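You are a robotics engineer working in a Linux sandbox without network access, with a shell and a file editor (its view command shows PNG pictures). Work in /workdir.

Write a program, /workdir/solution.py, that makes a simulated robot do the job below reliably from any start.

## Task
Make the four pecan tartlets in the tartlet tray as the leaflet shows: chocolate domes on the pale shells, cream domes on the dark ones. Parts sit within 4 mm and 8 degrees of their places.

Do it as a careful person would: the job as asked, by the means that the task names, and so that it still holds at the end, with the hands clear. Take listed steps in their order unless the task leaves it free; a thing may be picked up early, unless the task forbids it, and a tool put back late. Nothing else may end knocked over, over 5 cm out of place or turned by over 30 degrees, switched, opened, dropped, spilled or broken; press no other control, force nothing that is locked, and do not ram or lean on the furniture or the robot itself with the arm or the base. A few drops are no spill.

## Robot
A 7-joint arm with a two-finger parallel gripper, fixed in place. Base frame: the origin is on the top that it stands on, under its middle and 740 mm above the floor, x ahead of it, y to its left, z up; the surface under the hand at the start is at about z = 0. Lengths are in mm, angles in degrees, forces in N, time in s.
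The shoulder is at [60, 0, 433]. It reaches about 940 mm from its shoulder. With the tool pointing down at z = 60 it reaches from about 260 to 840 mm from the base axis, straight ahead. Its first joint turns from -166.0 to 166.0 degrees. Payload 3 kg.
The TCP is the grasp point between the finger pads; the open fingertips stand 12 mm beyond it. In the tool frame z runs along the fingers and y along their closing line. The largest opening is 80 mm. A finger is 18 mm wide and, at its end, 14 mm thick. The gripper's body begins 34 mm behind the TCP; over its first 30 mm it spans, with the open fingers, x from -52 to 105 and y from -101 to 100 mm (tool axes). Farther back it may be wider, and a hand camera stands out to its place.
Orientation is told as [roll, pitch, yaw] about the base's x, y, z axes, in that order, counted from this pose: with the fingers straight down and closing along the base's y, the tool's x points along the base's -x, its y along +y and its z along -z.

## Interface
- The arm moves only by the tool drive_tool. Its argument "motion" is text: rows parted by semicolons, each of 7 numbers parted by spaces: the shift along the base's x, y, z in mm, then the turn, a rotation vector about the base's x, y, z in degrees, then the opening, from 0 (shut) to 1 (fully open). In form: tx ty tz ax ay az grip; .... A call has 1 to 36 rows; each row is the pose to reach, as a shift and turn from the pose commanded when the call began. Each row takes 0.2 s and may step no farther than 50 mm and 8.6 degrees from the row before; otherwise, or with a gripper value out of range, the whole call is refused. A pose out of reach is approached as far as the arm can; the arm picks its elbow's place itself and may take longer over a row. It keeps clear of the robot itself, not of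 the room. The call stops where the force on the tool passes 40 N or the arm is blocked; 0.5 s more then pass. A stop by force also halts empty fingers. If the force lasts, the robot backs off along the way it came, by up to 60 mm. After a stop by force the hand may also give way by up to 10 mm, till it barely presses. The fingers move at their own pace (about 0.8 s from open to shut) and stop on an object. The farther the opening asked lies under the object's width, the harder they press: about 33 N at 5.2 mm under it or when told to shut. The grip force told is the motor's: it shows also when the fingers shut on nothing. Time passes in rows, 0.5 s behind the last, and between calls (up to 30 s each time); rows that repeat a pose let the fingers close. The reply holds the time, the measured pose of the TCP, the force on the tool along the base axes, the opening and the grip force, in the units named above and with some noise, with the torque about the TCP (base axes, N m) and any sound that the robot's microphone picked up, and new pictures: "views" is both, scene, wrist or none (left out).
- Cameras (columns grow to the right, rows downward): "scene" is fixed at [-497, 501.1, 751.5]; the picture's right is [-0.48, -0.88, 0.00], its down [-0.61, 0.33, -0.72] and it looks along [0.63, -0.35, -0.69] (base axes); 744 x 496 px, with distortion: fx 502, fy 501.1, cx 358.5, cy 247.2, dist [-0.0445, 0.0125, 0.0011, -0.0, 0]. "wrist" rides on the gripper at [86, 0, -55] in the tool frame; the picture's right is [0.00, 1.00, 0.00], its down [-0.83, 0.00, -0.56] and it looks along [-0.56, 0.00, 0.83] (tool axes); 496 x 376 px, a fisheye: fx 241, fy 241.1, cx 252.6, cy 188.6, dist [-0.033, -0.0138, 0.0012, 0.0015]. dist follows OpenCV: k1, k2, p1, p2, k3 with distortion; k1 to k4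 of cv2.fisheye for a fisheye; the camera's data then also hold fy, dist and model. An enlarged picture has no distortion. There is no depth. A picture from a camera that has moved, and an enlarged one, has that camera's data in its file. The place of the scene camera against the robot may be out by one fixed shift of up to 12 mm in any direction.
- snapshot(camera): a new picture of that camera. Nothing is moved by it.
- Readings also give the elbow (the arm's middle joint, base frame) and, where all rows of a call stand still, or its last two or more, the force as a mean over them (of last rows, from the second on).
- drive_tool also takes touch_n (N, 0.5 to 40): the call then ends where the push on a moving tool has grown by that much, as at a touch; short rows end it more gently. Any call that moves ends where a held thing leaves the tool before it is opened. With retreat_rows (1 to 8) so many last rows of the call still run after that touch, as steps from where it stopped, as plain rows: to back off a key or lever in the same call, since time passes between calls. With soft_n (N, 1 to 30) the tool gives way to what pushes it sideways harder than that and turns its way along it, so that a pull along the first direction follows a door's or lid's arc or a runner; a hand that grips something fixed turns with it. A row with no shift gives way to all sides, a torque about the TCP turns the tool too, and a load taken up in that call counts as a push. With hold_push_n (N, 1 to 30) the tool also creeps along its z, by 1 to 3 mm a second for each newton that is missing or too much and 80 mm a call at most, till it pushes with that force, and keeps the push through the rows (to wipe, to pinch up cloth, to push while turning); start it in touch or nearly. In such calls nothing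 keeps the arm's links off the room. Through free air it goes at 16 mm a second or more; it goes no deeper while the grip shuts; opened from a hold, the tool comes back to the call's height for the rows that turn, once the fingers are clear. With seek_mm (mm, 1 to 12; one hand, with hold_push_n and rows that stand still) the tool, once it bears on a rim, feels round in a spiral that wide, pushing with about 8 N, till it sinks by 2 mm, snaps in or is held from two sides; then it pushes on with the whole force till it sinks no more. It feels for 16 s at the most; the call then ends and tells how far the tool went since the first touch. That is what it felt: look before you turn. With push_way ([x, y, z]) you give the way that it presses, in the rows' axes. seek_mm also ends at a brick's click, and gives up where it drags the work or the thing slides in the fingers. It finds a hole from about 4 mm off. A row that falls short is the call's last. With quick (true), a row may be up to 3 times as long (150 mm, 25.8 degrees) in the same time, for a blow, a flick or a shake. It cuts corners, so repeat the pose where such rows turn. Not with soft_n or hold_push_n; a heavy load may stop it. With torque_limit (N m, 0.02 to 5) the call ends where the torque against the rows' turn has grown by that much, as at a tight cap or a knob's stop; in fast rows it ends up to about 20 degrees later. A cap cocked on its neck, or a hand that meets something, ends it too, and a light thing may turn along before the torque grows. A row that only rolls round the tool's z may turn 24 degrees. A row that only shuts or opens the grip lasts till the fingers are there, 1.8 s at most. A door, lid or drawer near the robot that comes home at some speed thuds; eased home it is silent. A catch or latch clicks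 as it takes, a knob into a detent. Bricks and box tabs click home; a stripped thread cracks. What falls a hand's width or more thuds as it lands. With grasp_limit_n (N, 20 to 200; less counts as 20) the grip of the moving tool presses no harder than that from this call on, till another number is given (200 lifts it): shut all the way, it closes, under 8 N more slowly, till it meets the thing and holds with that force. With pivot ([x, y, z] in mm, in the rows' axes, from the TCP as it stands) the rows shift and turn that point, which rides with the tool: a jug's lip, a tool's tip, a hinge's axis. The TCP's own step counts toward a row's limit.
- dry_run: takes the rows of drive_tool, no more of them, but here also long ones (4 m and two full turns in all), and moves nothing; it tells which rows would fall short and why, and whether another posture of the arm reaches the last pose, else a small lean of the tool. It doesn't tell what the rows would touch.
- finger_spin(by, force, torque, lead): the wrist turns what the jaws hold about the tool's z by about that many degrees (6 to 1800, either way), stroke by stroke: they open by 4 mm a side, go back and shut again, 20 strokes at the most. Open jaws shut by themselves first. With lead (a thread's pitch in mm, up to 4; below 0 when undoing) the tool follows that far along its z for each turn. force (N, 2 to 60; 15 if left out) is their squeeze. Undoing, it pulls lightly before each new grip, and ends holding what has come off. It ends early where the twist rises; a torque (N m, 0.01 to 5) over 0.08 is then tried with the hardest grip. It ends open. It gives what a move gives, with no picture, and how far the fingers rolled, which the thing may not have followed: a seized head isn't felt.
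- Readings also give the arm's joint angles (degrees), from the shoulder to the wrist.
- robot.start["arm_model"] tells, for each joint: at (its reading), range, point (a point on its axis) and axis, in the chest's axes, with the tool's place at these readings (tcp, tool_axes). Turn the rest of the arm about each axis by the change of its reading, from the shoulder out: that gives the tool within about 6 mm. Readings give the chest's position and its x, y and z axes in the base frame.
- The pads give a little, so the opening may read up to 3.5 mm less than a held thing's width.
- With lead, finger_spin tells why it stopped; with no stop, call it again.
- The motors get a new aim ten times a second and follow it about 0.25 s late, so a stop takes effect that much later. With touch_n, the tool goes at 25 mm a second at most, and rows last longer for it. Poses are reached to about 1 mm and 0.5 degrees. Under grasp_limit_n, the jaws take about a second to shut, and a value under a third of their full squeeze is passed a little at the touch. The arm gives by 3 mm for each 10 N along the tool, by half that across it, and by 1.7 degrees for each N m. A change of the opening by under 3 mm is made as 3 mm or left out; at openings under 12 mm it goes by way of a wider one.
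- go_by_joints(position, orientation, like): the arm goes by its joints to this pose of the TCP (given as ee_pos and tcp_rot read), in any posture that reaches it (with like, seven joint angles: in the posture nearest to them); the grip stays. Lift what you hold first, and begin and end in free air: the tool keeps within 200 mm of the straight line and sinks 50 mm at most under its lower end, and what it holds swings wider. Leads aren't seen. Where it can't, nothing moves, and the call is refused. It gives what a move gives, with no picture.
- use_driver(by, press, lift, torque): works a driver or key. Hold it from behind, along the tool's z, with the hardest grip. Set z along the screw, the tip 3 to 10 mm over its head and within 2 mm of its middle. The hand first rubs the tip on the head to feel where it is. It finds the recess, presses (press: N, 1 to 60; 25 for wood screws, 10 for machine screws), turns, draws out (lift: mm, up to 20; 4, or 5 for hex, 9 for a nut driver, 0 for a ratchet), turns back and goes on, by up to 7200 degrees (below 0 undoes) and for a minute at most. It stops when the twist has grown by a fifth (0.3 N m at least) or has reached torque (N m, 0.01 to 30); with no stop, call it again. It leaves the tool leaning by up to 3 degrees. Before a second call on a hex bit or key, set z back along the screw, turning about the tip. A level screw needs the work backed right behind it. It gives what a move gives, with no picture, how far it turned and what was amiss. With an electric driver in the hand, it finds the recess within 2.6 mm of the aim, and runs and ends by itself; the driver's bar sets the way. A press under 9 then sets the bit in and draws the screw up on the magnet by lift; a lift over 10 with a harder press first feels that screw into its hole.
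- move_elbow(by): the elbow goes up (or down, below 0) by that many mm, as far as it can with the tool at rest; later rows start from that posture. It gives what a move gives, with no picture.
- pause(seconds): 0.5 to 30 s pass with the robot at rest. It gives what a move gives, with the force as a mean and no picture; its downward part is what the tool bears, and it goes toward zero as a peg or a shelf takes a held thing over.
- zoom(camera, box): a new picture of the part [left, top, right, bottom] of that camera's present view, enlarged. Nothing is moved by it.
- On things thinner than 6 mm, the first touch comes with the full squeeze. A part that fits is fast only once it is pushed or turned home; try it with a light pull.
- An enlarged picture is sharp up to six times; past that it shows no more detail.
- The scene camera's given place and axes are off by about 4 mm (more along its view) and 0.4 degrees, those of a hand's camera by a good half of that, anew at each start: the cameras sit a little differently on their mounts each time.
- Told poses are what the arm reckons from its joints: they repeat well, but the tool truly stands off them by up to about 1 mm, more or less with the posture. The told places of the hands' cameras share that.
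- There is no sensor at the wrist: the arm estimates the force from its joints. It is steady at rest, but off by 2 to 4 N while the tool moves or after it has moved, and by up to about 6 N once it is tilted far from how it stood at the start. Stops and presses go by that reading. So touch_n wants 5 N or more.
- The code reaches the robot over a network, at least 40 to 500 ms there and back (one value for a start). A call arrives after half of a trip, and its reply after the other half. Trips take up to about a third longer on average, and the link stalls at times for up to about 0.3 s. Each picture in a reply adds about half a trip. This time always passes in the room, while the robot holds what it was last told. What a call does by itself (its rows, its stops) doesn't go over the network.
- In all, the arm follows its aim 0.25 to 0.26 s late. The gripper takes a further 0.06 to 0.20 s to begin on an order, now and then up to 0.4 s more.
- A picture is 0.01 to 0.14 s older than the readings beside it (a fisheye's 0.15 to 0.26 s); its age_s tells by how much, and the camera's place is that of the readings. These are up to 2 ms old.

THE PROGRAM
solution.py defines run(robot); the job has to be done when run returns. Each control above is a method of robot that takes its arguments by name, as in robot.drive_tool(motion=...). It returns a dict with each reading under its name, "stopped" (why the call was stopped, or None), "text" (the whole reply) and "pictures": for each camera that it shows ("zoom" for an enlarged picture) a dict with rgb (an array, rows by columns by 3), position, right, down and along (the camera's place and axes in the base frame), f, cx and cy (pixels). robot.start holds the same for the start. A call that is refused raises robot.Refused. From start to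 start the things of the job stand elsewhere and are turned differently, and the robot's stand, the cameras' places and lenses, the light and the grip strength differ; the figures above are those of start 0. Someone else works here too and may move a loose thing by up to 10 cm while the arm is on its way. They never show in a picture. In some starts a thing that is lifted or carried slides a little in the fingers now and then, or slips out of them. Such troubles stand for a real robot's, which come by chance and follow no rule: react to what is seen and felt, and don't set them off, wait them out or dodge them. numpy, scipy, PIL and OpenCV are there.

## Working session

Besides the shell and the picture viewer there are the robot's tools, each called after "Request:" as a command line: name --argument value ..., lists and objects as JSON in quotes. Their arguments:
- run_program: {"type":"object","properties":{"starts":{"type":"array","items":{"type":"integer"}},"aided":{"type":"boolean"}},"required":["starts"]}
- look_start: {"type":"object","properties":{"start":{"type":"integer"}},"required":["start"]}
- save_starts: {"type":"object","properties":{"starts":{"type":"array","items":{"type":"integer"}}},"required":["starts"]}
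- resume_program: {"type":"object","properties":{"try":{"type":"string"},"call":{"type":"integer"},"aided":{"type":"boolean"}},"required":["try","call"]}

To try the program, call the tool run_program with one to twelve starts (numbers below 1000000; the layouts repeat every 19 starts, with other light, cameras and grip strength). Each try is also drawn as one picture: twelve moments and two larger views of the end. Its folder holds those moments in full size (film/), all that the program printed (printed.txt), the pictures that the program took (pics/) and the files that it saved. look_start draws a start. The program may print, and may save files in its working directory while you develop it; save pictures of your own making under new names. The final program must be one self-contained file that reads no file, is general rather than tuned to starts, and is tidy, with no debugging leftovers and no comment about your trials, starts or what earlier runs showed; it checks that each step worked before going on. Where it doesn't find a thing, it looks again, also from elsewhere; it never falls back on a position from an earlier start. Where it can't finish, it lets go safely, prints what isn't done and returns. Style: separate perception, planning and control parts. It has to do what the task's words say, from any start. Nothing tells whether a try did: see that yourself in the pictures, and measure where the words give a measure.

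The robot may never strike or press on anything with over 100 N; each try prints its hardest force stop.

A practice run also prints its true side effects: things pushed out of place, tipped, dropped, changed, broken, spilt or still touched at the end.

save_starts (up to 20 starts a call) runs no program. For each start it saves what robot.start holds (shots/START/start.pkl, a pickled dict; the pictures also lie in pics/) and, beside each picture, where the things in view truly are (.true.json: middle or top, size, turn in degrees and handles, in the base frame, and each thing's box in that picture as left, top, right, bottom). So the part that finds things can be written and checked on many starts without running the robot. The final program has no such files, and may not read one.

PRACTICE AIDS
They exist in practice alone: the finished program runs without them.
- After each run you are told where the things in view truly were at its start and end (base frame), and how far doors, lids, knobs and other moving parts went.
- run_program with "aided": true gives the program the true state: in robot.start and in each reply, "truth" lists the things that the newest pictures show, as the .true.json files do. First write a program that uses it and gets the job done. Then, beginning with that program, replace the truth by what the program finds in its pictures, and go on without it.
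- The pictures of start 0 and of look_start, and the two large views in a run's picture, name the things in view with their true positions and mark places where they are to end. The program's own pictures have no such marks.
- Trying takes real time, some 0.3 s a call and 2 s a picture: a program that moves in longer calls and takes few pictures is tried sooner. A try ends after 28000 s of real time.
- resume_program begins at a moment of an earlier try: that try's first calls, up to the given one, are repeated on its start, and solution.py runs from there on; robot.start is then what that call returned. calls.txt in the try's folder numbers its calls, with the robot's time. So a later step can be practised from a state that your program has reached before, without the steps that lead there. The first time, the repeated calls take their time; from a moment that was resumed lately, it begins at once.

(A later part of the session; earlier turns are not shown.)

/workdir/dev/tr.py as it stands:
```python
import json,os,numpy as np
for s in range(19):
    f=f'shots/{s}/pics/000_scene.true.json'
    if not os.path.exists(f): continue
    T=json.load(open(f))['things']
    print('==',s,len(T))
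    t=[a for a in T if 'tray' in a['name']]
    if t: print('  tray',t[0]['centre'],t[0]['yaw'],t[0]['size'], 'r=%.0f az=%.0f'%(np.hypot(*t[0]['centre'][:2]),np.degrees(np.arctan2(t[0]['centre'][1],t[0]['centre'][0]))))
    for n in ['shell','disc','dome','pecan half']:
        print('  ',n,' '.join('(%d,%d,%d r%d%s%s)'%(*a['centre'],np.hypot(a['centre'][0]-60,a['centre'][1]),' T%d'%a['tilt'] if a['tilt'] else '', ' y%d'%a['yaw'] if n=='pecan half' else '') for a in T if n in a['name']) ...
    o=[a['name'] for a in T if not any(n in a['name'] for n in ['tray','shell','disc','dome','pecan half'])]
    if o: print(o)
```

```bash
cd /workdir && cat dev/p1_see.py
```

```text
# ----------------------------------------------------------------------------------------------
# Perception
# ----------------------------------------------------------------------------------------------

def hand_blocks(tool, opening):
    """What the hand hides from its own camera."""
    blocks = [Box((-40, -110, -100), (27, 110, -30), tool)]
    for side in (-1, 1):
        inner = side * (opening / 2 - 1.5)
        blocks.append(Box((-11, inner, -8), (11, inner + side * 19, 13.5), tool))
        blocks.append(Box((-13, inner + side * 3, -40), (13, inner + side * 31, -5), tool))
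    return blocks


class View:
    """A picture with its camera. The camera's frame has x to the right, y down and z along the view."""

    def __init__(self, picture, mount, blocks):
        self.told = Pose(picture["position"], np.transpose([picture[key] for key in ("right", "down", "along")]))
        self.camera = self.told @ mount
        self.blocks = list(blocks)
        self.focal = np.array([picture["f"], picture.get("fy", picture["f"])], float)
        self.centre = np.array([picture["cx"], picture["cy"]], float)
        self.fisheye = picture["dist"] if picture.get("model") == "fisheye" else None
        self.size = np.array(picture["rgb"].shape[1::-1])
        red, green, blue = cv2.split(np.log(cv2.GaussianBlur(np.float32(picture["rgb"]), (0, 0), 0.7) + 8))
        self.colours = cv2.merge([(red + green + blue) / 3, red - blue, green - (red + blue) / 2])

    def _bent(self, angle):
        return 1 + sum(k * angle ** (2 * n + 2) for n, k in enumerate(self.fisheye))

    def project(self, points, camera=None):
        local = (camera or self.camera).local(points)
        if self.fisheye is None:
            scale = 1 / np.maximum(local[..., 2], 1.0)
        else:
            off_axis = np.maximum(np.hypot(local[..., 0], local[..., 1]), 1e-6)
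            angle = np.minimum(np.arctan2(off_axis, local[..., 2]), 1.5)
            scale = angle * self._bent(angle) / off_axis
        return local[..., :2] * scale[..., None] * self.focal + self.centre

    def on_plane(self, pixel, z):
        """Where the ray through a pixel meets the level z."""
        flat = (np.asarray(pixel, float) - self.centre) / self.focal
        if self.fisheye is not None:
            angle = bent = np.linalg.norm(flat)
            for _ in range(10):
                angle = bent / self._bent(angle)
            flat = unit(flat) * np.tan(min(angle, 1.5))
        ray = self.camera.R @ np.r_[flat, 1]
        return self.camera.p + ray * (z - self.camera.p[2]) / min(ray[2], -1e-3)

    def sees(self, points):
        pixels = self.project(points)
        seen = np.all((pixels > 3) & (pixels < self.size - 4), axis=-1)
        seen &= angle_between(points - self.camera.p, self.camera.R[:, 2]) < 56
        for block in self.blocks:
            seen &= ~block.hides(self.camera.p, points)
        return seen

    def sample(self, pixels):
        """Colours at a two-dimensional array of pixel places."""
        return cv2.remap(self.colours, np.float32(pixels), None, cv2.INTER_LINEAR, borderMode=cv2.BORDER_REPLICATE)


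class Edges:
    """The picture's edges that lie nearest to the outline of a shape at a pose."""

    STEPS = 24

    def __init__(self, view, shape, pose, span):
        points, tangents, out, weights = shape.outline(pose.local(view.camera.p))
        seen = view.sees(pose.apply(points))
        self.view, self.points, self.share = view, points[seen], seen.mean()
        self.count = int(seen.sum())
        if not self.count:
            return
        pixels = view.project(pose.apply(self.points))
        along = unit(view.project(pose.apply(self.points + 0.1 * unit(tangents[seen]))) - pixels)
        self.normals = along[:, ::-1] * [1, -1]
        outward = view.project(pose.apply(self.points + 0.1 * out[seen])) - pixels
        self.normals *= np.sign(np.sum(self.normals * outward, axis=1))[:, None]
        self.pixels_per_mm = view.focal[0] / np.linalg.norm(pose.apply(self.points) - view.camera.p, axis=1)
        step = np.maximum(1.4 * span * self.pixels_per_mm / self.STEPS, 0.35)
        ticks = np.arange(-self.STEPS, self.STEPS + 1)
        lines = pixels[:, None] + (ticks * step[:, None])[..., None] * self.normals[:, None]
        profile = np.mean([view.sample(lines + side * (along * step[:, None])[:, None]) for side in (-3, 0, 3)], axis=0)
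        fall = -ndimage.gaussian_filter1d(profile, 2.0, axis=1, order=1, mode="nearest") * 5.0
        score = np.einsum("ntc,nc->nt", fall, weights[seen])
        score = np.maximum(score, 0) + 0.25 * np.abs(fall[..., 0])
        best = np.clip(np.argmax(score * np.exp(-0.5 * (ticks / (0.7 * self.STEPS)) ** 2), axis=1), 1, 2 * self.STEPS - 1)
        before, peak, after = (score[np.arange(self.count), best + k] for k in (-1, 0, 1))
        fine = np.clip(0.5 * (before - after) / np.minimum(before - 2 * peak + after, -1e-6), -1, 1)
        self.found = pixels + ((ticks[best] + fine) * step)[:, None] * self.normals
        self.strength = np.clip((peak - 0.03) / 0.12, 0, 1)
        self.blur = np.maximum(0.25, 0.5 / self.pixels_per_mm)

    def offsets(self, pose, camera=None):
        """How far, in mm, the found edges lie outside the outline at this pose."""
        pixels = self.view.project(pose.apply(self.points), camera)
        return np.sum((self.found - pixels) * self.normals, axis=1) / self.pixels_per_mm

    def trust(self, pose, span):
        width = np.maximum(0.25 * span, 1.5 * self.blur)
        return np.sqrt(self.strength) / (1 + (self.offsets(pose) / width) ** 2) / np.hypot(self.blur, 0.1 * span) / 3

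    def agreeing(self, pose):
        return np.sum((np.abs(self.offsets(pose)) < 0.3 + 2 * self.blur) & (self.strength > 0.2))


def gauss_newton(residuals, size):
    """The step that best cancels the residuals."""
    base = residuals(np.zeros(size))
    slopes = np.stack([(residuals(0.01 * axis) - base) / 0.01 for axis in np.eye(size)], axis=1)
    return np.linalg.lstsq(slopes, -base, rcond=None)[0]


@dataclass
class Fit:
    pose: Pose
    support: float  # share of the visible outline that was found in the pictures
    share: float    # share of the outline that the best view shows


def fit_pose(views, shape, guess, leeway, spans=(6, 6, 4, 4, 2.5, 2.5, 1.5, 1.5, 1.5), start=None):
    """Fit a shape's outline to the views. Leeway tells how far it may be from the guess (shift and turn)."""
    pose, edges = start or guess, []
    for span in spans:
        edges = [e for e in (Edges(view, shape, pose, span) for view in views) if e.count]
        if not edges:
            return Fit(guess, 0.0, 0.0)
        for _ in range(2):
            trusts = [e.trust(pose, span) for e in edges]

            def residuals(step):
                moved = pose.nudged(step)
                return np.concatenate([guess.step_to(moved) / leeway]
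                                      + [e.offsets(moved) * trust for e, trust in zip(edges, trusts)])

            pose = pose.nudged(gauss_newton(residuals, 6))
    return Fit(pose, sum(e.agreeing(pose) for e in edges) / sum(e.count for e in edges), max(e.share for e in edges))


ON_TABLE = np.array([30, 30, 0.05, 0.02, 0.02, 20])


def fit_mount(views, tray):
    """The camera's true place on the hand against its told one, from views of the tray from several sides."""
    mount = Pose()
    for span in (5, 5, 3, 3, 2, 2, 1.5, 1.5):
        edges = [e for e in (Edges(view, TRAY, tray, span) for view in views) if e.count]
        trusts = [e.trust(tray, span) for e in edges]

        def residuals(step):
            moved, offset = tray.nudged(step[:6]), mount.nudged(step[6:])
            prior = [upright([*moved.p[:2], 0], moved.yaw).step_to(moved) / [1, 1, 0.1, 0.03, 0.03, 1],
                     Pose().step_to(offset) / [2, 2, 2, 0.1, 0.1, 0.1]]
            return np.concatenate(prior + [e.offsets(moved, e.view.told @ offset) * trust
                                           for e, trust in zip(edges, trusts)])

        step = gauss_newton(residuals, 12)
        tray, mount = tray.nudged(step[:6]), mount.nudged(step[6:])
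        for view in views:
            view.camera = view.told @ mount
    return mount, upright([*tray.p[:2], 0], tray.yaw)


def table_colour(views):
    """The colour of the table and the boards, which fill the brighter half of the views."""
    colours = np.concatenate([view.colours[20:240:4, 60:-60:4].reshape(-1, 3) for view in views])
    return np.median(colours[colours[:, 0] > np.percentile(colours[:, 0], 60)], axis=0)


def is_teal(colours, table):
    return (colours[..., 1] < table[1] - 0.17) & (colours[..., 2] > table[2] + 0.05)


class Plan:
    """A view redrawn as seen from straight above, for things at one level."""

    def __init__(self, view, z, centre, half, cell):
        ticks = np.arange(-half, half, cell)
        self.points = np.stack(np.meshgrid(centre[0] + ticks, centre[1] + ticks, [z]), axis=-1)[:, :, 0]
        self.colours = view.sample(view.project(self.points))
        coarse = np.uint8(view.sees(self.points[2::4, 2::4]))
        self.seen = cv2.resize(coarse, self.points.shape[:2], interpolation=cv2.INTER_NEAREST) > 0


def find_leaflet(views, table):
    """The leaflet's pose, from its teal pictures; None if it is not in the views."""
    points, _, out, _ = LEAFLET.samples
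    probes = np.concatenate([points[::2] - 7 * out[::2], points[::2] + 7 * out[::2]])
    signs = np.repeat([1.0, -1.0], len(probes) // 2)
    middles = [np.mean(panel, axis=0) for panel in LEAFLET_PANELS[:2]]
    slopes = [turn("xz", [LEAFLET_SLOPE, yaw]) for yaw in range(0, 360, 4)]
    guesses = []
    for view in views:
        mask = cv2.morphologyEx(np.uint8(is_teal(view.colours, table)), cv2.MORPH_CLOSE, np.ones((3, 3)))
        _, _, stats, centres = cv2.connectedComponentsWithStats(mask)
        for index in np.argsort(-stats[1:, cv2.CC_STAT_AREA])[:4] + 1:
            for middle in middles:
                spot = view.on_plane(centres[index], (slopes[0] @ middle)[2])
                guesses += [Pose(spot - R @ middle, R) for R in slopes]
    if not guesses:
        return None
    places = np.array([guess.apply(probes) for guess in guesses])
    scores = sum((is_teal(view.sample(view.project(places)), table) & view.sees(places)) @ signs for view in views)
    fits = [fit_pose(views, LEAFLET, guesses[index], ON_TABLE, spans=(14, 10, 7, 5, 4))
            for index in np.argsort(-scores)[:3]]
    best = max(fits, key=lambda fit: fit.support)
    return best.pose if best.support > 0.35 else None


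def find_tray(views, table):
    """The tray's pose, with the label telling which way round it lies; None if it is not in the views."""
    cell = 4
    plans = [Plan(view, TRAY_TOP, ARM_AXIS, 880, cell) for view in views]
    teal = sum(plan.seen & is_teal(plan.colours, table) for plan in plans)
    mask = np.uint8(teal > 0.5 * sum(plan.seen for plan in plans))
    contours, _ = cv2.findContours(cv2.morphologyEx(mask, cv2.MORPH_OPEN, np.ones((2, 2))),
                                   cv2.RETR_EXTERNAL, cv2.CHAIN_APPROX_SIMPLE)
    if not contours:
        return None
    centre, _, yaw = cv2.minAreaRect(max(contours, key=lambda contour: cv2.contourArea(cv2.convexHull(contour))))
    middle = np.r_[plans[0].points[0, 0, :2] + np.array(centre) * cell, 0]
    fits = [fit_pose(views, TRAY, upright(middle, yaw + quarter), ON_TABLE, spans=(16, 12, 8, 6, 4, 3))
            for quarter in (0, 90, 180, 270)]
    best = max(fits, key=lambda fit: fit.support)
    return upright([*best.pose.p[:2], 0], best.pose.yaw) if best.support > 0.6 and best.share > 0.6 else None


@dataclass
class Spot:
    """A patch in one view that may be a part."""
    place: np.ndarray
    yaw: float
    misfits: np.ndarray  # for each kind
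    weight: float


def find_spots(view, table, centre, half):
    """Patches of a part's size that are warmer or darker than what they lie on."""
    cell = 2
    plan = Plan(view, 15.0, centre, half, cell)
    teal = is_teal(plan.colours, table)
    plain = np.where((plan.seen & ~teal)[..., None], plan.colours - table, 0)
    levels = np.array([60, 200, 200])
    ground = cv2.medianBlur(np.uint8(np.clip(plain[1::3, 1::3] * levels + 128, 0, 255)), 27)
    ground = (cv2.resize(np.float32(ground), plain.shape[:2]) - 128) / levels
    contrast = plain - ground
    mask = np.uint8((contrast[..., 1] > 0.12 + 0.25 * np.maximum(-contrast[..., 0], 0)) | (contrast[..., 0] < -0.62))
    mask = ndimage.binary_fill_holes(cv2.morphologyEx(mask, cv2.MORPH_CLOSE, np.ones((3, 3))))
    depth = cv2.distanceTransform(np.uint8(mask), cv2.DIST_L2, cv2.DIST_MASK_PRECISE) * cell
    smooth = cv2.GaussianBlur(depth, (0, 0), 2)
    peaks = (smooth == ndimage.maximum_filter(smooth, 21)) & (depth > 6) & (depth < 36) & (ground[..., 0] > -0.45)
    spots, span = [], 28
    for row, column in np.argwhere(peaks[span:-span, span:-span]) + span:
        window = np.s_[row - span:row + span + 1, column - span:column + span + 1]
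        offsets = (plan.points[window] - plan.points[row, column])[..., :2]
        away = np.linalg.norm(offsets, axis=-1)
        radius = depth[window][away < 5].max()
        ring = (away > radius + 12) & (away < radius + 19)
        if not plan.seen[window][away < radius + 4].all() or mask[window][ring].mean() > 0.45:
            continue
        colour = np.median(contrast[window][away < 0.75 * radius], axis=0)
        body = offsets[mask[window] & (away < max(radius + 3, 21))]
        long_way = np.linalg.eigh(np.cov(body.T))[1][:, 1]
        misfits = [np.sum(((colour - kind.colour) / [0.25, 0.07 + 0.1 * kind.colour[1], 0.03]) ** 2)
                   + ((radius - kind.shape.radius * kind.shape.slimness) / 2.2) ** 2 for kind in KINDS]
        place = plan.points[row, column] + np.r_[body.mean(axis=0), 0]
        sight = view.camera.p - place
        if min(misfits) < 25:
            spots.append(Spot(place, np.degrees(np.arctan2(long_way[1], long_way[0])), np.array(misfits),
                              (sight[2] / (sight @ sight)) ** 3))
    return spots


def find_parts(views, table, centre, half):
    """The parts in a square of the table on which the views agree."""
    groups = []
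    for spot in sorted((s for view in views for s in find_spots(view, table, centre, half)), key=lambda s: -s.weight):
        group = next((g for g in groups if np.linalg.norm(g[0].place - spot.place) < 22), None)
        if group is None:
            groups.append([spot])
        else:
            group.append(spot)
    parts = []
    for group in groups:
        weights = [spot.weight for spot in group]
        place = np.average([spot.place for spot in group], axis=0, weights=weights)
        misfits = np.average([spot.misfits for spot in group], axis=0, weights=weights)
        kind = KINDS[np.argmin(misfits)]
        witnesses = sum(view.sees(place + 40 * circle(8)).all() for view in views)
        if 2 * len(group) >= witnesses:
            foot = RAIL_TOP if kind is PECAN else BOARD_TOP / 2
            parts.append(Part(kind, upright([*place[:2], foot], group[0].yaw), misfits.min()))
    return parts
```

```bash
cd /workdir; cat dev/lib.py dev/t_survey.py dev/kin0.py dev/base.py; cat solution.py | tail -40
```

```text
import sys,glob,os,pickle,json,time
_src=''.join(open(f).read() for f in sorted(glob.glob('/workdir/dev/p[0-3]_*.py')))
exec(compile(_src,'sol','exec'),globals())
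NAMES={'plain tartlet shell':PALE_SHELL,'cocoa tartlet shell':DARK_SHELL,'pecan filling disc':FILLING,'bourbon cream dome':CREAM_DOME,'chocolate dome':CHOCOLATE_DOME,'pecan half':PECAN}
np.set_printoptions(precision=1,suppress=True,linewidth=200)
def toolpose(r): return Pose(r['ee_pos'],turn('xyz',r['tcp_rot'])@TOOL_DOWN)
def alltruth(replies):
    T=[]
    for r in replies:
        for t in r.get('truth',[]):
            if not any(a['name']==t['name'] and np.linalg.norm(np.subtract(a['centre'],t['centre']))<5 for a in T): T.append(t)
    return T
exec(open('/workdir/dev/lib.py').read())
for f in sorted(glob.glob('runs/009*/survey.pkl')):
    L=pickle.load(open(f,'rb'));T=alltruth([e['reply'] for e in L]);t0=time.time()
    views=[View(e['reply']['pictures']['wrist'],Pose(),hand_blocks(toolpose(e['pose']),80)+list(STAND)) for e in L]
    table=table_colour(views);lf=find_leaflet(views,table);t1=time.time()
    for v in views: v.blocks+=leaflet_blocks(lf)
    tray=find_tray(views,table);t2=time.time()
    parts=find_parts(views,table,ARM_AXIS,960);t3=time.time()
    print(f,table,'leaf',upright(lf.p,lf.yaw).apply([0,96.5,0]),round(lf.yaw,1),fit_pose(views,LEAFLET,lf,ON_TABLE,(4,)).support,'tray',tray.p,round(tray.yaw,1),fit_pose(views,TRAY,tray,ON_TABLE,(3,)).support,'t %.1f %.1f %.1f'%(t1-t0,t2-t1,t3-t2))
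    print('   ',[(t['centre'],t['yaw']) for t in T if t['name'] in('leaflet','tartlet tray')])
    o=[]
    for p in parts:
        t=min((t for t in T if t['name'] in NAMES),key=lambda t:np.linalg.norm(t['centre'][:2]-p.pose.p[:2]));d=np.linalg.norm(t['centre'][:2]-p.pose.p[:2])
        o.append('%s %.0f m%.0f'%(p.kind.name[:4],d,p.misfit)+('' if NAMES[t['name']] is p.kind and d<12 else ' WRONG %s'%p.pose.p))
    print('   ',len(parts),'; '.join(o))
import sys;sys.path.insert(0,'dev')
from cam import *
from scipy.spatial.transform import Rotation as Ro
T0=np.diag([-1.,1,-1])
class Kin:
    def __init__(s,start):
        m=start['arm_model'];A=np.array(start['chest axes']);o=np.array(start['chest position'])
        s.q0=np.array(m['at']);s.lim=np.array(m['range']);s.pt=np.array(m['point'])@A+o
        s.ax=np.array(m['axis'])@A;s.ax/=np.linalg.norm(s.ax,axis=1,keepdims=True)
        s.tcp=np.array(m['tcp'])@A+o;s.R=(np.array(m['tool_axes'])@A).T
        s.K=np.array([np.cross(np.eye(3),a) for a in s.ax]);s.K2=s.K@s.K
    def fk(s,q):
        q=np.atleast_2d(q);d=np.radians(q-s.q0);n=len(q)
        R=np.tile(np.eye(3),(n,1,1));t=np.zeros((n,3));P=[];A=[]
        for j in range(7):
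            p=R@s.pt[j]+t;P.append(p);A.append(R@s.ax[j])
            R=R@(np.eye(3)+np.sin(d[:,j])[:,None,None]*s.K[j]+(1-np.cos(d[:,j]))[:,None,None]*s.K2[j])
            t=p-R@s.pt[j]
        return R@s.tcp+t,R@s.R,np.stack(P,1),np.stack(A,1)
    def ik(s,p,R,q,fix=None,it=60):
        q=np.array(q,float)
        for _ in range(it):
            x,Rc,P,A=s.fk(q)
            e=np.concatenate([(p-x)/300,Ro.from_matrix(R@Rc.transpose(0,2,1)).as_rotvec()],1)
            J=np.concatenate([np.cross(A,x[:,None]-P)/300,A],2).transpose(0,2,1)
            if fix is not None: J[:,:,fix]=0
            dq=(J.transpose(0,2,1)@np.linalg.solve(J@J.transpose(0,2,1)+1e-3*np.eye(6),e[:,:,None]))[:,:,0]
            dq*=np.minimum(1,0.3/np.maximum(np.abs(dq).max(1,keepdims=True),1e-9))
            q+=np.degrees(dq)
        return q,np.linalg.norm(e,axis=1)
def ori(yaw,lean=0,roll=0): return Ro.from_euler('xyz',[roll,-lean,yaw],degrees=True).as_matrix()@T0
if __name__=='__main__':
    K=Kin(load(1))
    print(K.fk([[17.9, 49.5, 8.7, 89.4, -6.7, 75.5, 4.1],[-13.3, 8.3, 5.4, 159.1, -151.3, 2.9, -28.0],[-164.2, -19.4, 81.5, 161.0, -114.8, -21.8, -64.1],[31.4, 33.2, -8.3, 147.6, -12.2, -21.1, 12.3]])[0])
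    np.set_printoptions(precision=0,suppress=True,linewidth=200)
    j5=np.arange(-160,1,20.)
    for r,z,lean in [(125,25,25),(125,80,25),(125,140,25),(155,25,15),(155,25,25),(155,100,25),(200,25,0),(200,25,15),(200,120,0),(240,25,0),(240,25,25),(240,120,25),(300,25,0)]:
        q=np.array([[0,25,0,165,a,5,-180-a] for a in j5])
        q,e=K.ik(np.array([60+r,0,z]),ori(180,lean),q,fix=4)
        P=K.fk(q)[2]
        print(r,z,lean)
        for a,b,c in zip(q,e,P):
            m=np.minimum(a-K.lim[:,0],K.lim[:,1]-a).min()
            if b<1e-3 and m>0: print('   ',a,'margin %.0f'%m,'wrist',c[4],'elbow',c[3])
import numpy as np, json, pickle
from scipy.spatial.transform import Rotation as Ro
T0=np.diag([-1.,1,-1])
CAM=np.array([86.,0,-55])
def ori(yaw,lean=0,roll=0): return Ro.from_euler('xyz',[roll,-lean,yaw],degrees=True)
def fproj(p,X):
    X=np.atleast_2d(np.asarray(X,float)); c=(X-p['position'])@np.array([p['right'],p['down'],p['along']]).T
    fy=p.get('fy',p['f']); d=p.get('dist')
    if p.get('model')=='fisheye':
        r=np.hypot(c[:,0],c[:,1]); t=np.arctan2(r,c[:,2]); td=t*(1+d[0]*t**2+d[1]*t**4+d[2]*t**6+d[3]*t**8)
        x=c[:,0]/np.maximum(r,1e-9)*td;y=c[:,1]/np.maximum(r,1e-9)*td
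    else:
        x=c[:,0]/c[:,2];y=c[:,1]/c[:,2]
    return np.stack([p['f']*x+p['cx'],fy*y+p['cy']],1)
class Arm:
    def __init__(s,robot):
        s.r=robot;s.last=robot.start;s.g=robot.start['gripper_width'];s.yaw=s.last['tcp_rot'][2]
        s.w=dict(robot.start['pictures']['wrist']);s.truth=robot.start.get('truth')
        R=s.R.as_matrix()@T0
        s.camp=R.T@(s.w['position']-s.p);s.cama=np.array([s.w[k] for k in('right','down','along')])@R
    @property
    def p(s): return np.array(s.last['ee_pos'],float)
    @property
    def R(s): return Ro.from_euler('xyz',s.last['tcp_rot'],degrees=True)
    def cam(s):
        R=s.R.as_matrix()@T0;a=s.cama@R.T
        return dict(s.w,position=s.p+R@s.camp,right=a[0],down=a[1],along=a[2])
    def send(s,poses,g=None,**kw):
        if g is not None: s.g=g
        while poses:
            c,poses=poses[:36],poses[36:]
            p0,R0=s.p,s.R
            m='; '.join(' '.join('%.3f'%v for v in [*(p-p0),*(R*R0.inv()).as_rotvec(degrees=True),s.g/80 if s.g<80 else 1]) for p,R in c)
            s.last=s.r.drive_tool(motion=m,**kw)
            if 'truth' in s.last: s.truth=s.last['truth']
            if s.last['stopped']: print('STOP',s.last['stopped']);break
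        return s.last
    def go(s,p,yaw,lean=0,roll=0,step=40,g=None,hold=1,**kw):
        p=np.array(p,float);e=s.last['tcp_rot'];y0=s.yaw+((e[2]-s.yaw+180)%360-180)
        a=np.array([y0,-e[1],e[0]]);b=np.array([yaw,lean,roll],float)
        n=int(max(1,np.ceil(np.linalg.norm(p-s.p)/step),np.ceil(np.abs(b-a).sum()/7.5)))
        P=[(s.p+(p-s.p)*k/n,ori(*(a+(b-a)*k/n))) for k in range(1,n+1)]
        s.yaw=yaw
        r=s.send(P+[P[-1]]*hold,g,**kw)
        err=np.linalg.norm(s.p-p)
        if err>2: print('off',p,s.p,r['text'].replace('\n',' | ')[:600])
        return r
    def grip(s,g,**kw):
        return s.send([(s.p,s.R)]*2,g,**kw)
    def zoomat(s,X,half):
        c=s.cam();u=fproj(c,X)[0];h=max(20,half*241/np.linalg.norm(np.array(X)-c['position']))
        return s.r.zoom(camera='wrist',box=[int(max(0,u[0]-h)),int(max(0,u[1]-h)),int(min(496,u[0]+h)),int(min(376,u[1]+h))])
    def viewpose(s,X,dist,yaw,lean):
        R=ori(yaw,lean).as_matrix()@T0
        along=R@np.array([-0.562,0,0.827])
        return np.array(X)-along*dist-R@CAM
def find(T,n,k=0): return [t for t in T if n in t['name']][k]
def az(p): return np.degrees(np.arctan2(p[1],p[0]-60))
def az(p): return np.degrees(np.arctan2(p[1],p[0]-60))
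class Kin:
    def __init__(s,start):
        m=start['arm_model'];A=np.array(start['chest axes']);o=np.array(start['chest position'])
        s.q0=np.array(m['at']);s.lim=np.array(m['range']);s.pt=np.array(m['point'])@A+o
        s.ax=np.array(m['axis'])@A;s.ax/=np.linalg.norm(s.ax,axis=1,keepdims=True)
        s.tcp=np.array(m['tcp'])@A+o;s.R=(np.array(m['tool_axes'])@A).T
        s.K=np.array([np.cross(np.eye(3),a) for a in s.ax]);s.K2=s.K@s.K
    def fk(s,q):
        q=np.atleast_2d(q);d=np.radians(q-s.q0);n=len(q)
        R=np.tile(np.eye(3),(n,1,1));t=np.zeros((n,3));P=[];A=[]
        for j in range(7):
            p=R@s.pt[j]+t;P.append(p);A.append(R@s.ax[j])
            R=R@(np.eye(3)+np.sin(d[:,j])[:,None,None]*s.K[j]+(1-np.cos(d[:,j]))[:,None,None]*s.K2[j])
            t=p-R@s.pt[j]
        return R@s.tcp+t,R@s.R,np.stack(P,1),np.stack(A,1)
    def ik(s,p,R,q,fix=None,it=60):
        q=np.array(q,float)
        for _ in range(it):
            x,Rc,P,A=s.fk(q)
            e=np.concatenate([(p-x)/300,Ro.from_matrix(R@Rc.transpose(0,2,1)).as_rotvec()],1)
            J=np.concatenate([np.cross(A,x[:,None]-P)/300,A],2).transpose(0,2,1)
            if fix is not None: J[:,:,fix]=0
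            dq=(J.transpose(0,2,1)@np.linalg.solve(J@J.transpose(0,2,1)+1e-3*np.eye(6),e[:,:,None]))[:,:,0]
            dq*=np.minimum(1,0.3/np.maximum(np.abs(dq).max(1,keepdims=True),1e-9))
            q+=np.degrees(dq)
        return q,np.linalg.norm(e,axis=1)
def run(robot):
    A=Arm(robot);K=Kin(robot.start);log=[]
    A.go([A.p[0],A.p[1],400],0)
    azs=[-100,-58,-16,26,68,110]
    if az(A.p)>0: azs=azs[::-1]
    for a in azs:
        p=np.array([60+380*np.cos(np.radians(a)),380*np.sin(np.radians(a)),400])
        q,e=K.ik(p,ori(a,-22).as_matrix()@T0,np.array([[a,0,0,130,0,70,0]]),fix=4)
        A.last=robot.go_by_joints(position=p.tolist(),orientation=[0,22,a],like=q[0].tolist())
        r=robot.snapshot(camera='wrist')
        log.append(dict(pose=A.last,reply=r))
        print(a,A.last['joint angles'],A.last['stopped'])
    pickle.dump(log,open('survey.pkl','wb'))
```

View /workdir/start0/pics/000_scene.png

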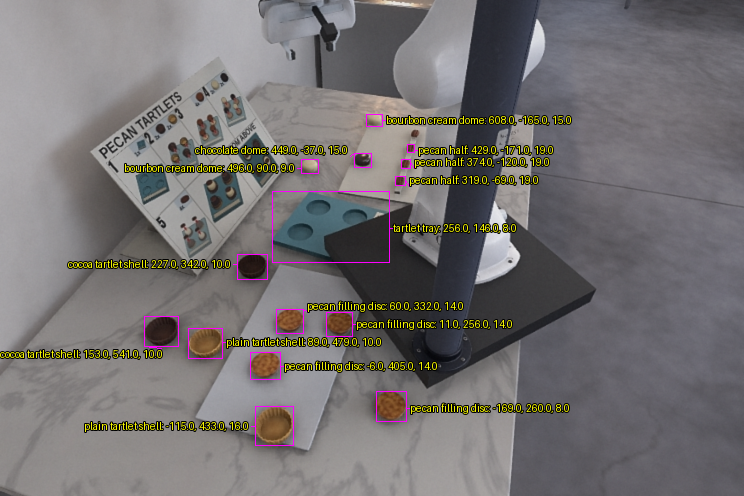

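```bash
cd /workdir && ls runs runs/005_start1 runs/005_start1/pics runs/006_start6/pics runs/008_start2/pics | head -150; python dev/tr.py 2>&1 | head -70
```

```text
runs:
002_start1
003_start10
004_start6
005_start1
006_start6
007_start2
008_start2
009_start0
009_start13
009_start5
009_start9

runs/005_start1:
calls.txt
film
film.png
pics
printed.txt
solution.py

runs/005_start1/pics:
000_scene.json
000_scene.png
000_wrist.json
000_wrist.png
001_zoom.json
001_zoom.png
002_zoom.json
002_zoom.png
003_zoom.json
003_zoom.png
008_zoom.json
008_zoom.png
013_zoom.json
013_zoom.png
018_zoom.json
018_zoom.png
023_zoom.json
023_zoom.png
028_zoom.json
028_zoom.png
033_zoom.json
033_zoom.png
038_zoom.json
038_zoom.png
043_zoom.json
043_zoom.png
049_zoom.json
049_zoom.png
053_zoom.json
053_zoom.png
058_zoom.json
058_zoom.png
062_zoom.json
062_zoom.png
068_zoom.json
068_zoom.png
072_zoom.json
072_zoom.png

runs/006_start6/pics:
000_scene.json
000_scene.png
000_wrist.json
000_wrist.png
003_zoom.json
003_zoom.png
007_zoom.json
007_zoom.png
009_zoom.json
009_zoom.png
012_zoom.json
012_zoom.png
014_zoom.json
014_zoom.png
016_zoom.json
016_zoom.png
019_zoom.json
019_zoom.png
021_zoom.json
021_zoom.png
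022_scene.json
022_scene.png
025_zoom.json
025_zoom.png
029_zoom.json
029_zoom.png
031_zoom.json
031_zoom.png
034_zoom.json
034_zoom.png
036_zoom.json
036_zoom.png
039_zoom.json
039_zoom.png
041_zoom.json
041_zoom.png
044_zoom.json
044_zoom.png
045_scene.json
045_scene.png
050_zoom.json
050_zoom.png
054_zoom.json
054_zoom.png
056_zoom.json
056_zoom.png
059_zoom.json
059_zoom.png
061_zoom.json
061_zoom.png
063_zoom.json
063_zoom.png
066_zoom.json
066_zoom.png
068_zoom.json
068_zoom.png
069_scene.json
069_scene.png
075_zoom.json
075_zoom.png
077_zoom.json
077_zoom.png
080_zoom.json
080_zoom.png
083_zoom.json
083_zoom.png
085_zoom.json
085_zoom.png
088_zoom.json
088_zoom.png

runs/008_start2/pics:
000_scene.json
000_scene.png
000_wrist.json
000_wrist.png
008_zoom.json
008_zoom.png
017_zoom.json
017_zoom.png
026_zoom.json
026_zoom.png
040_zoom.json
040_zoom.png
054_zoom.json
054_zoom.png
068_zoom.json
068_zoom.png
== 0 16
  tray [256.0, 146.0, 8.0] -51.0 [180.0, 202.0, 15.0] r=295 az=30
   shell (-115,433,16 r467) (153,541,10 r548) (227,342,10 r380) (89,479,10 r479)
   disc (60,332,14 r332) (-6,405,14 r410) (-169,260,8 r346) (11,256,14 r260)
   dome (381,-283,9 r427) (496,90,9 r445) (608,-165,15 r572) (449,-37,15 r390)
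   pecan half (319,-69,19 r268 y-39) (374,-120,19 r336 y-47) (429,-171,19 r406 y-39)
== 1 16
  tray [328.0, 4.0, 8.0] -130.0 [180.0, 202.0, 15.0] r=328 az=1
   shell (641,268,16 r639) (349,249,10 r381) (477,115,16 r432) (536,224,16 r526)
   disc (808,275,8 r796) (416,353,8 r501) (579,-13,8 r519) (600,173,14 r567)
   dome (77,-459,12 r459 T10) (279,-237,12 r322 T10) (216,-297,13 r335 T12) (95,-341,15 r342)
   pecan half (153,-146,19 r173 y-129) (102,-201,19 r205 y-137) (1,-311,19 r316 y-137)
== 2 16
  tray [313.0, 131.0, 8.0] -97.0 [180.0, 202.0, 15.0] r=339 az=23
   shell (66,544,10 r544) (50,327,10 r327) (213,288,16 r326) (322,424,16 r498)
   disc (536,348,8 r589) (180,661,8 r671) (424,603,8 r704) (223,382,14 r415)
   dome (398,-109,9 r355) (337,-21,15 r277) (180,-382,9 r400) (328,-289,15 r394)
   pecan half (215,-58,19 r165 y-86) (215,-133,19 r204 y-94) (215,-207,19 r258 y-86)
== 3 16
  tray [233.0, 141.0, 8.0] -95.0 [180.0, 202.0, 15.0] r=272 az=31
   shell (122,634,10 r637) (11,300,10 r303) (312,308,16 r397) (270,544,16 r583)
   disc (365,546,12 r625 T13) (6,407,8 r410) (416,316,8 r476) (346,458,14 r539)
   dome (331,-128,14 r299 T15) (319,-31,15 r260) (302,-319,15 r400) (195,-353,14 r377 T14)
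   pecan half (185,-59,19 r138 y-85) (186,-134,19 r183 y-93) (187,-208,19 r243 y-85)
== 4 16
  tray [367.0, -36.0, 8.0] 45.0 [180.0, 202.0, 15.0] r=369 az=-6
   shell (734,104,10 r681) (589,16,10 r529) (237,91,10 r199) (733,281,14 r729 T10)
   disc (330,282,8 r390) (642,344,14 r676) (456,277,8 r483) (595,243,14 r587)
   dome (208,-413,9 r438) (169,-333,14 r350 T15) (10,-393,9 r396) (242,-270,13 r325 T12)
   pecan half (192,-107,19 r169 y-132) (139,-159,19 r177 y-140) (85,-211,19 r212 y-132)
== 5 16
  tray [239.0, 131.0, 8.0] -88.0 [180.0, 202.0, 15.0] r=273 az=29
   shell (465,597,10 r721) (272,314,16 r378) (259,414,16 r459)
   disc (106,615,12 r616 T13) (240,495,14 r526) (198,622,12 r637 T13)
   dome (231,-413,9 r447) (322,-73,15 r271) (348,-144,15 r321) (462,-216,9 r456)
   pecan half (215,-58,19 r165 y-86) (215,-133,19 r204 y-94) (215,-207,19 r258 y-86) (215,-282,19 r321 y-94)
['leaflet']
== 6 16
  tray [272.0, 222.0, 8.0] -89.0 [180.0, 202.0, 15.0] r=351 az=39
   shell (160,606,15 r614 T13) (218,391,16 r421) (406,629,10 r717) (101,288,10 r290)
   disc (282,582,14 r622) (146,500,11 r507 T9) (347,487,14 r565) (393,721,8 r794)
   dome (335,-98,13 r291 T13) (262,-191,15 r278) (238,-267,15 r320)
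   pecan half (189,2,19 r129 y-87) (188,-73,19 r147 y-95) (187,-147,19 r194 y-87) (185,-222,19 r254 y-95)
== 7 16
  tray [274.0, 28.0, 8.0] -87.0 [180.0, 202.0, 15.0] r=275 az=6
   shell (447,536,10 r661) (101,290,14 r292 T12) (255,314,16 r369) (191,189,16 r229)
   disc (133,517,11 r522 T10) (385,253,8 r411) (363,418,8 r516) (226,461,14 r489)
   dome (117,-481,9 r484) (522,-326,9 r565) (433,-243,9 r445) (352,-330,13 r440 T11)
   pecan half (204,-153,19 r210 y-88) (202,-228,19 r268 y-96) (199,-302,19 r332 y-88)
== 8 16
  tray [270.0, 144.0, 8.0] -87.0 [180.0, 202.0, 15.0] r=306 az=28
   shell (173,671,10 r680) (296,425,16 r486) (204,317,16 r348) (265,537,16 r574)
   disc (355,559,12 r632 T14) (40,333,8 r333) (454,645,8 r755) (403,300,8 r455)
   dome (247,-377,9 r420) (292,-42,15 r235) (345,-216,14 r357 T15) (398,-100,9 r352)
   pecan half (191,-50,19 r140 y-83) (195,-125,19 r183 y-91) (198,-200,19 r242 y-83)
== 9 16
  tray [245.0, 176.0, 8.0] -90.0 [180.0, 202.0, 15.0] r=302 az=36
   shell (34,534,10 r534) (134,425,10 r431) (228,433,16 r464) (402,342,10 r483)
   disc (105,693,8 r694) (372,564,11 r644 T10) (258,331,14 r385) (380,418,8 r526)
   dome (366,-86,13 r317 T11) (276,12,15 r216) (344,-239,15 r371) (267,-389,9 r440)
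   pecan half (215,-8,19 r155 y-86) (215,-83,19 r175 y-94)
['leaflet']
== 10 16
  tray [441.0, -290.0, 8.0] 0.0 [180.0, 202.0, 15.0] r=528 az=-33
   shell (696,-25,10 r636) (777,-415,10 r828) (796,-296,16 r793) (597,-72,10 r541)
   disc (614,-405,8 r686) (690,-226,14 r669) (593,-299,14 r611) (625,-508,8 r759)
   dome (448,-117,9 r405) (296,-336,13 r410 T13) (160,-396,9 r408) (44,-420,9 r420)
   pecan half (250,-188,19 r267 y-175) (175,-188,19 r220 y177) (100,-189,19 r193 y-175)
== 11 16
  tray [302.0, 135.0, 8.0] -97.0 [180.0, 202.0, 15.0] r=331 az=24
```

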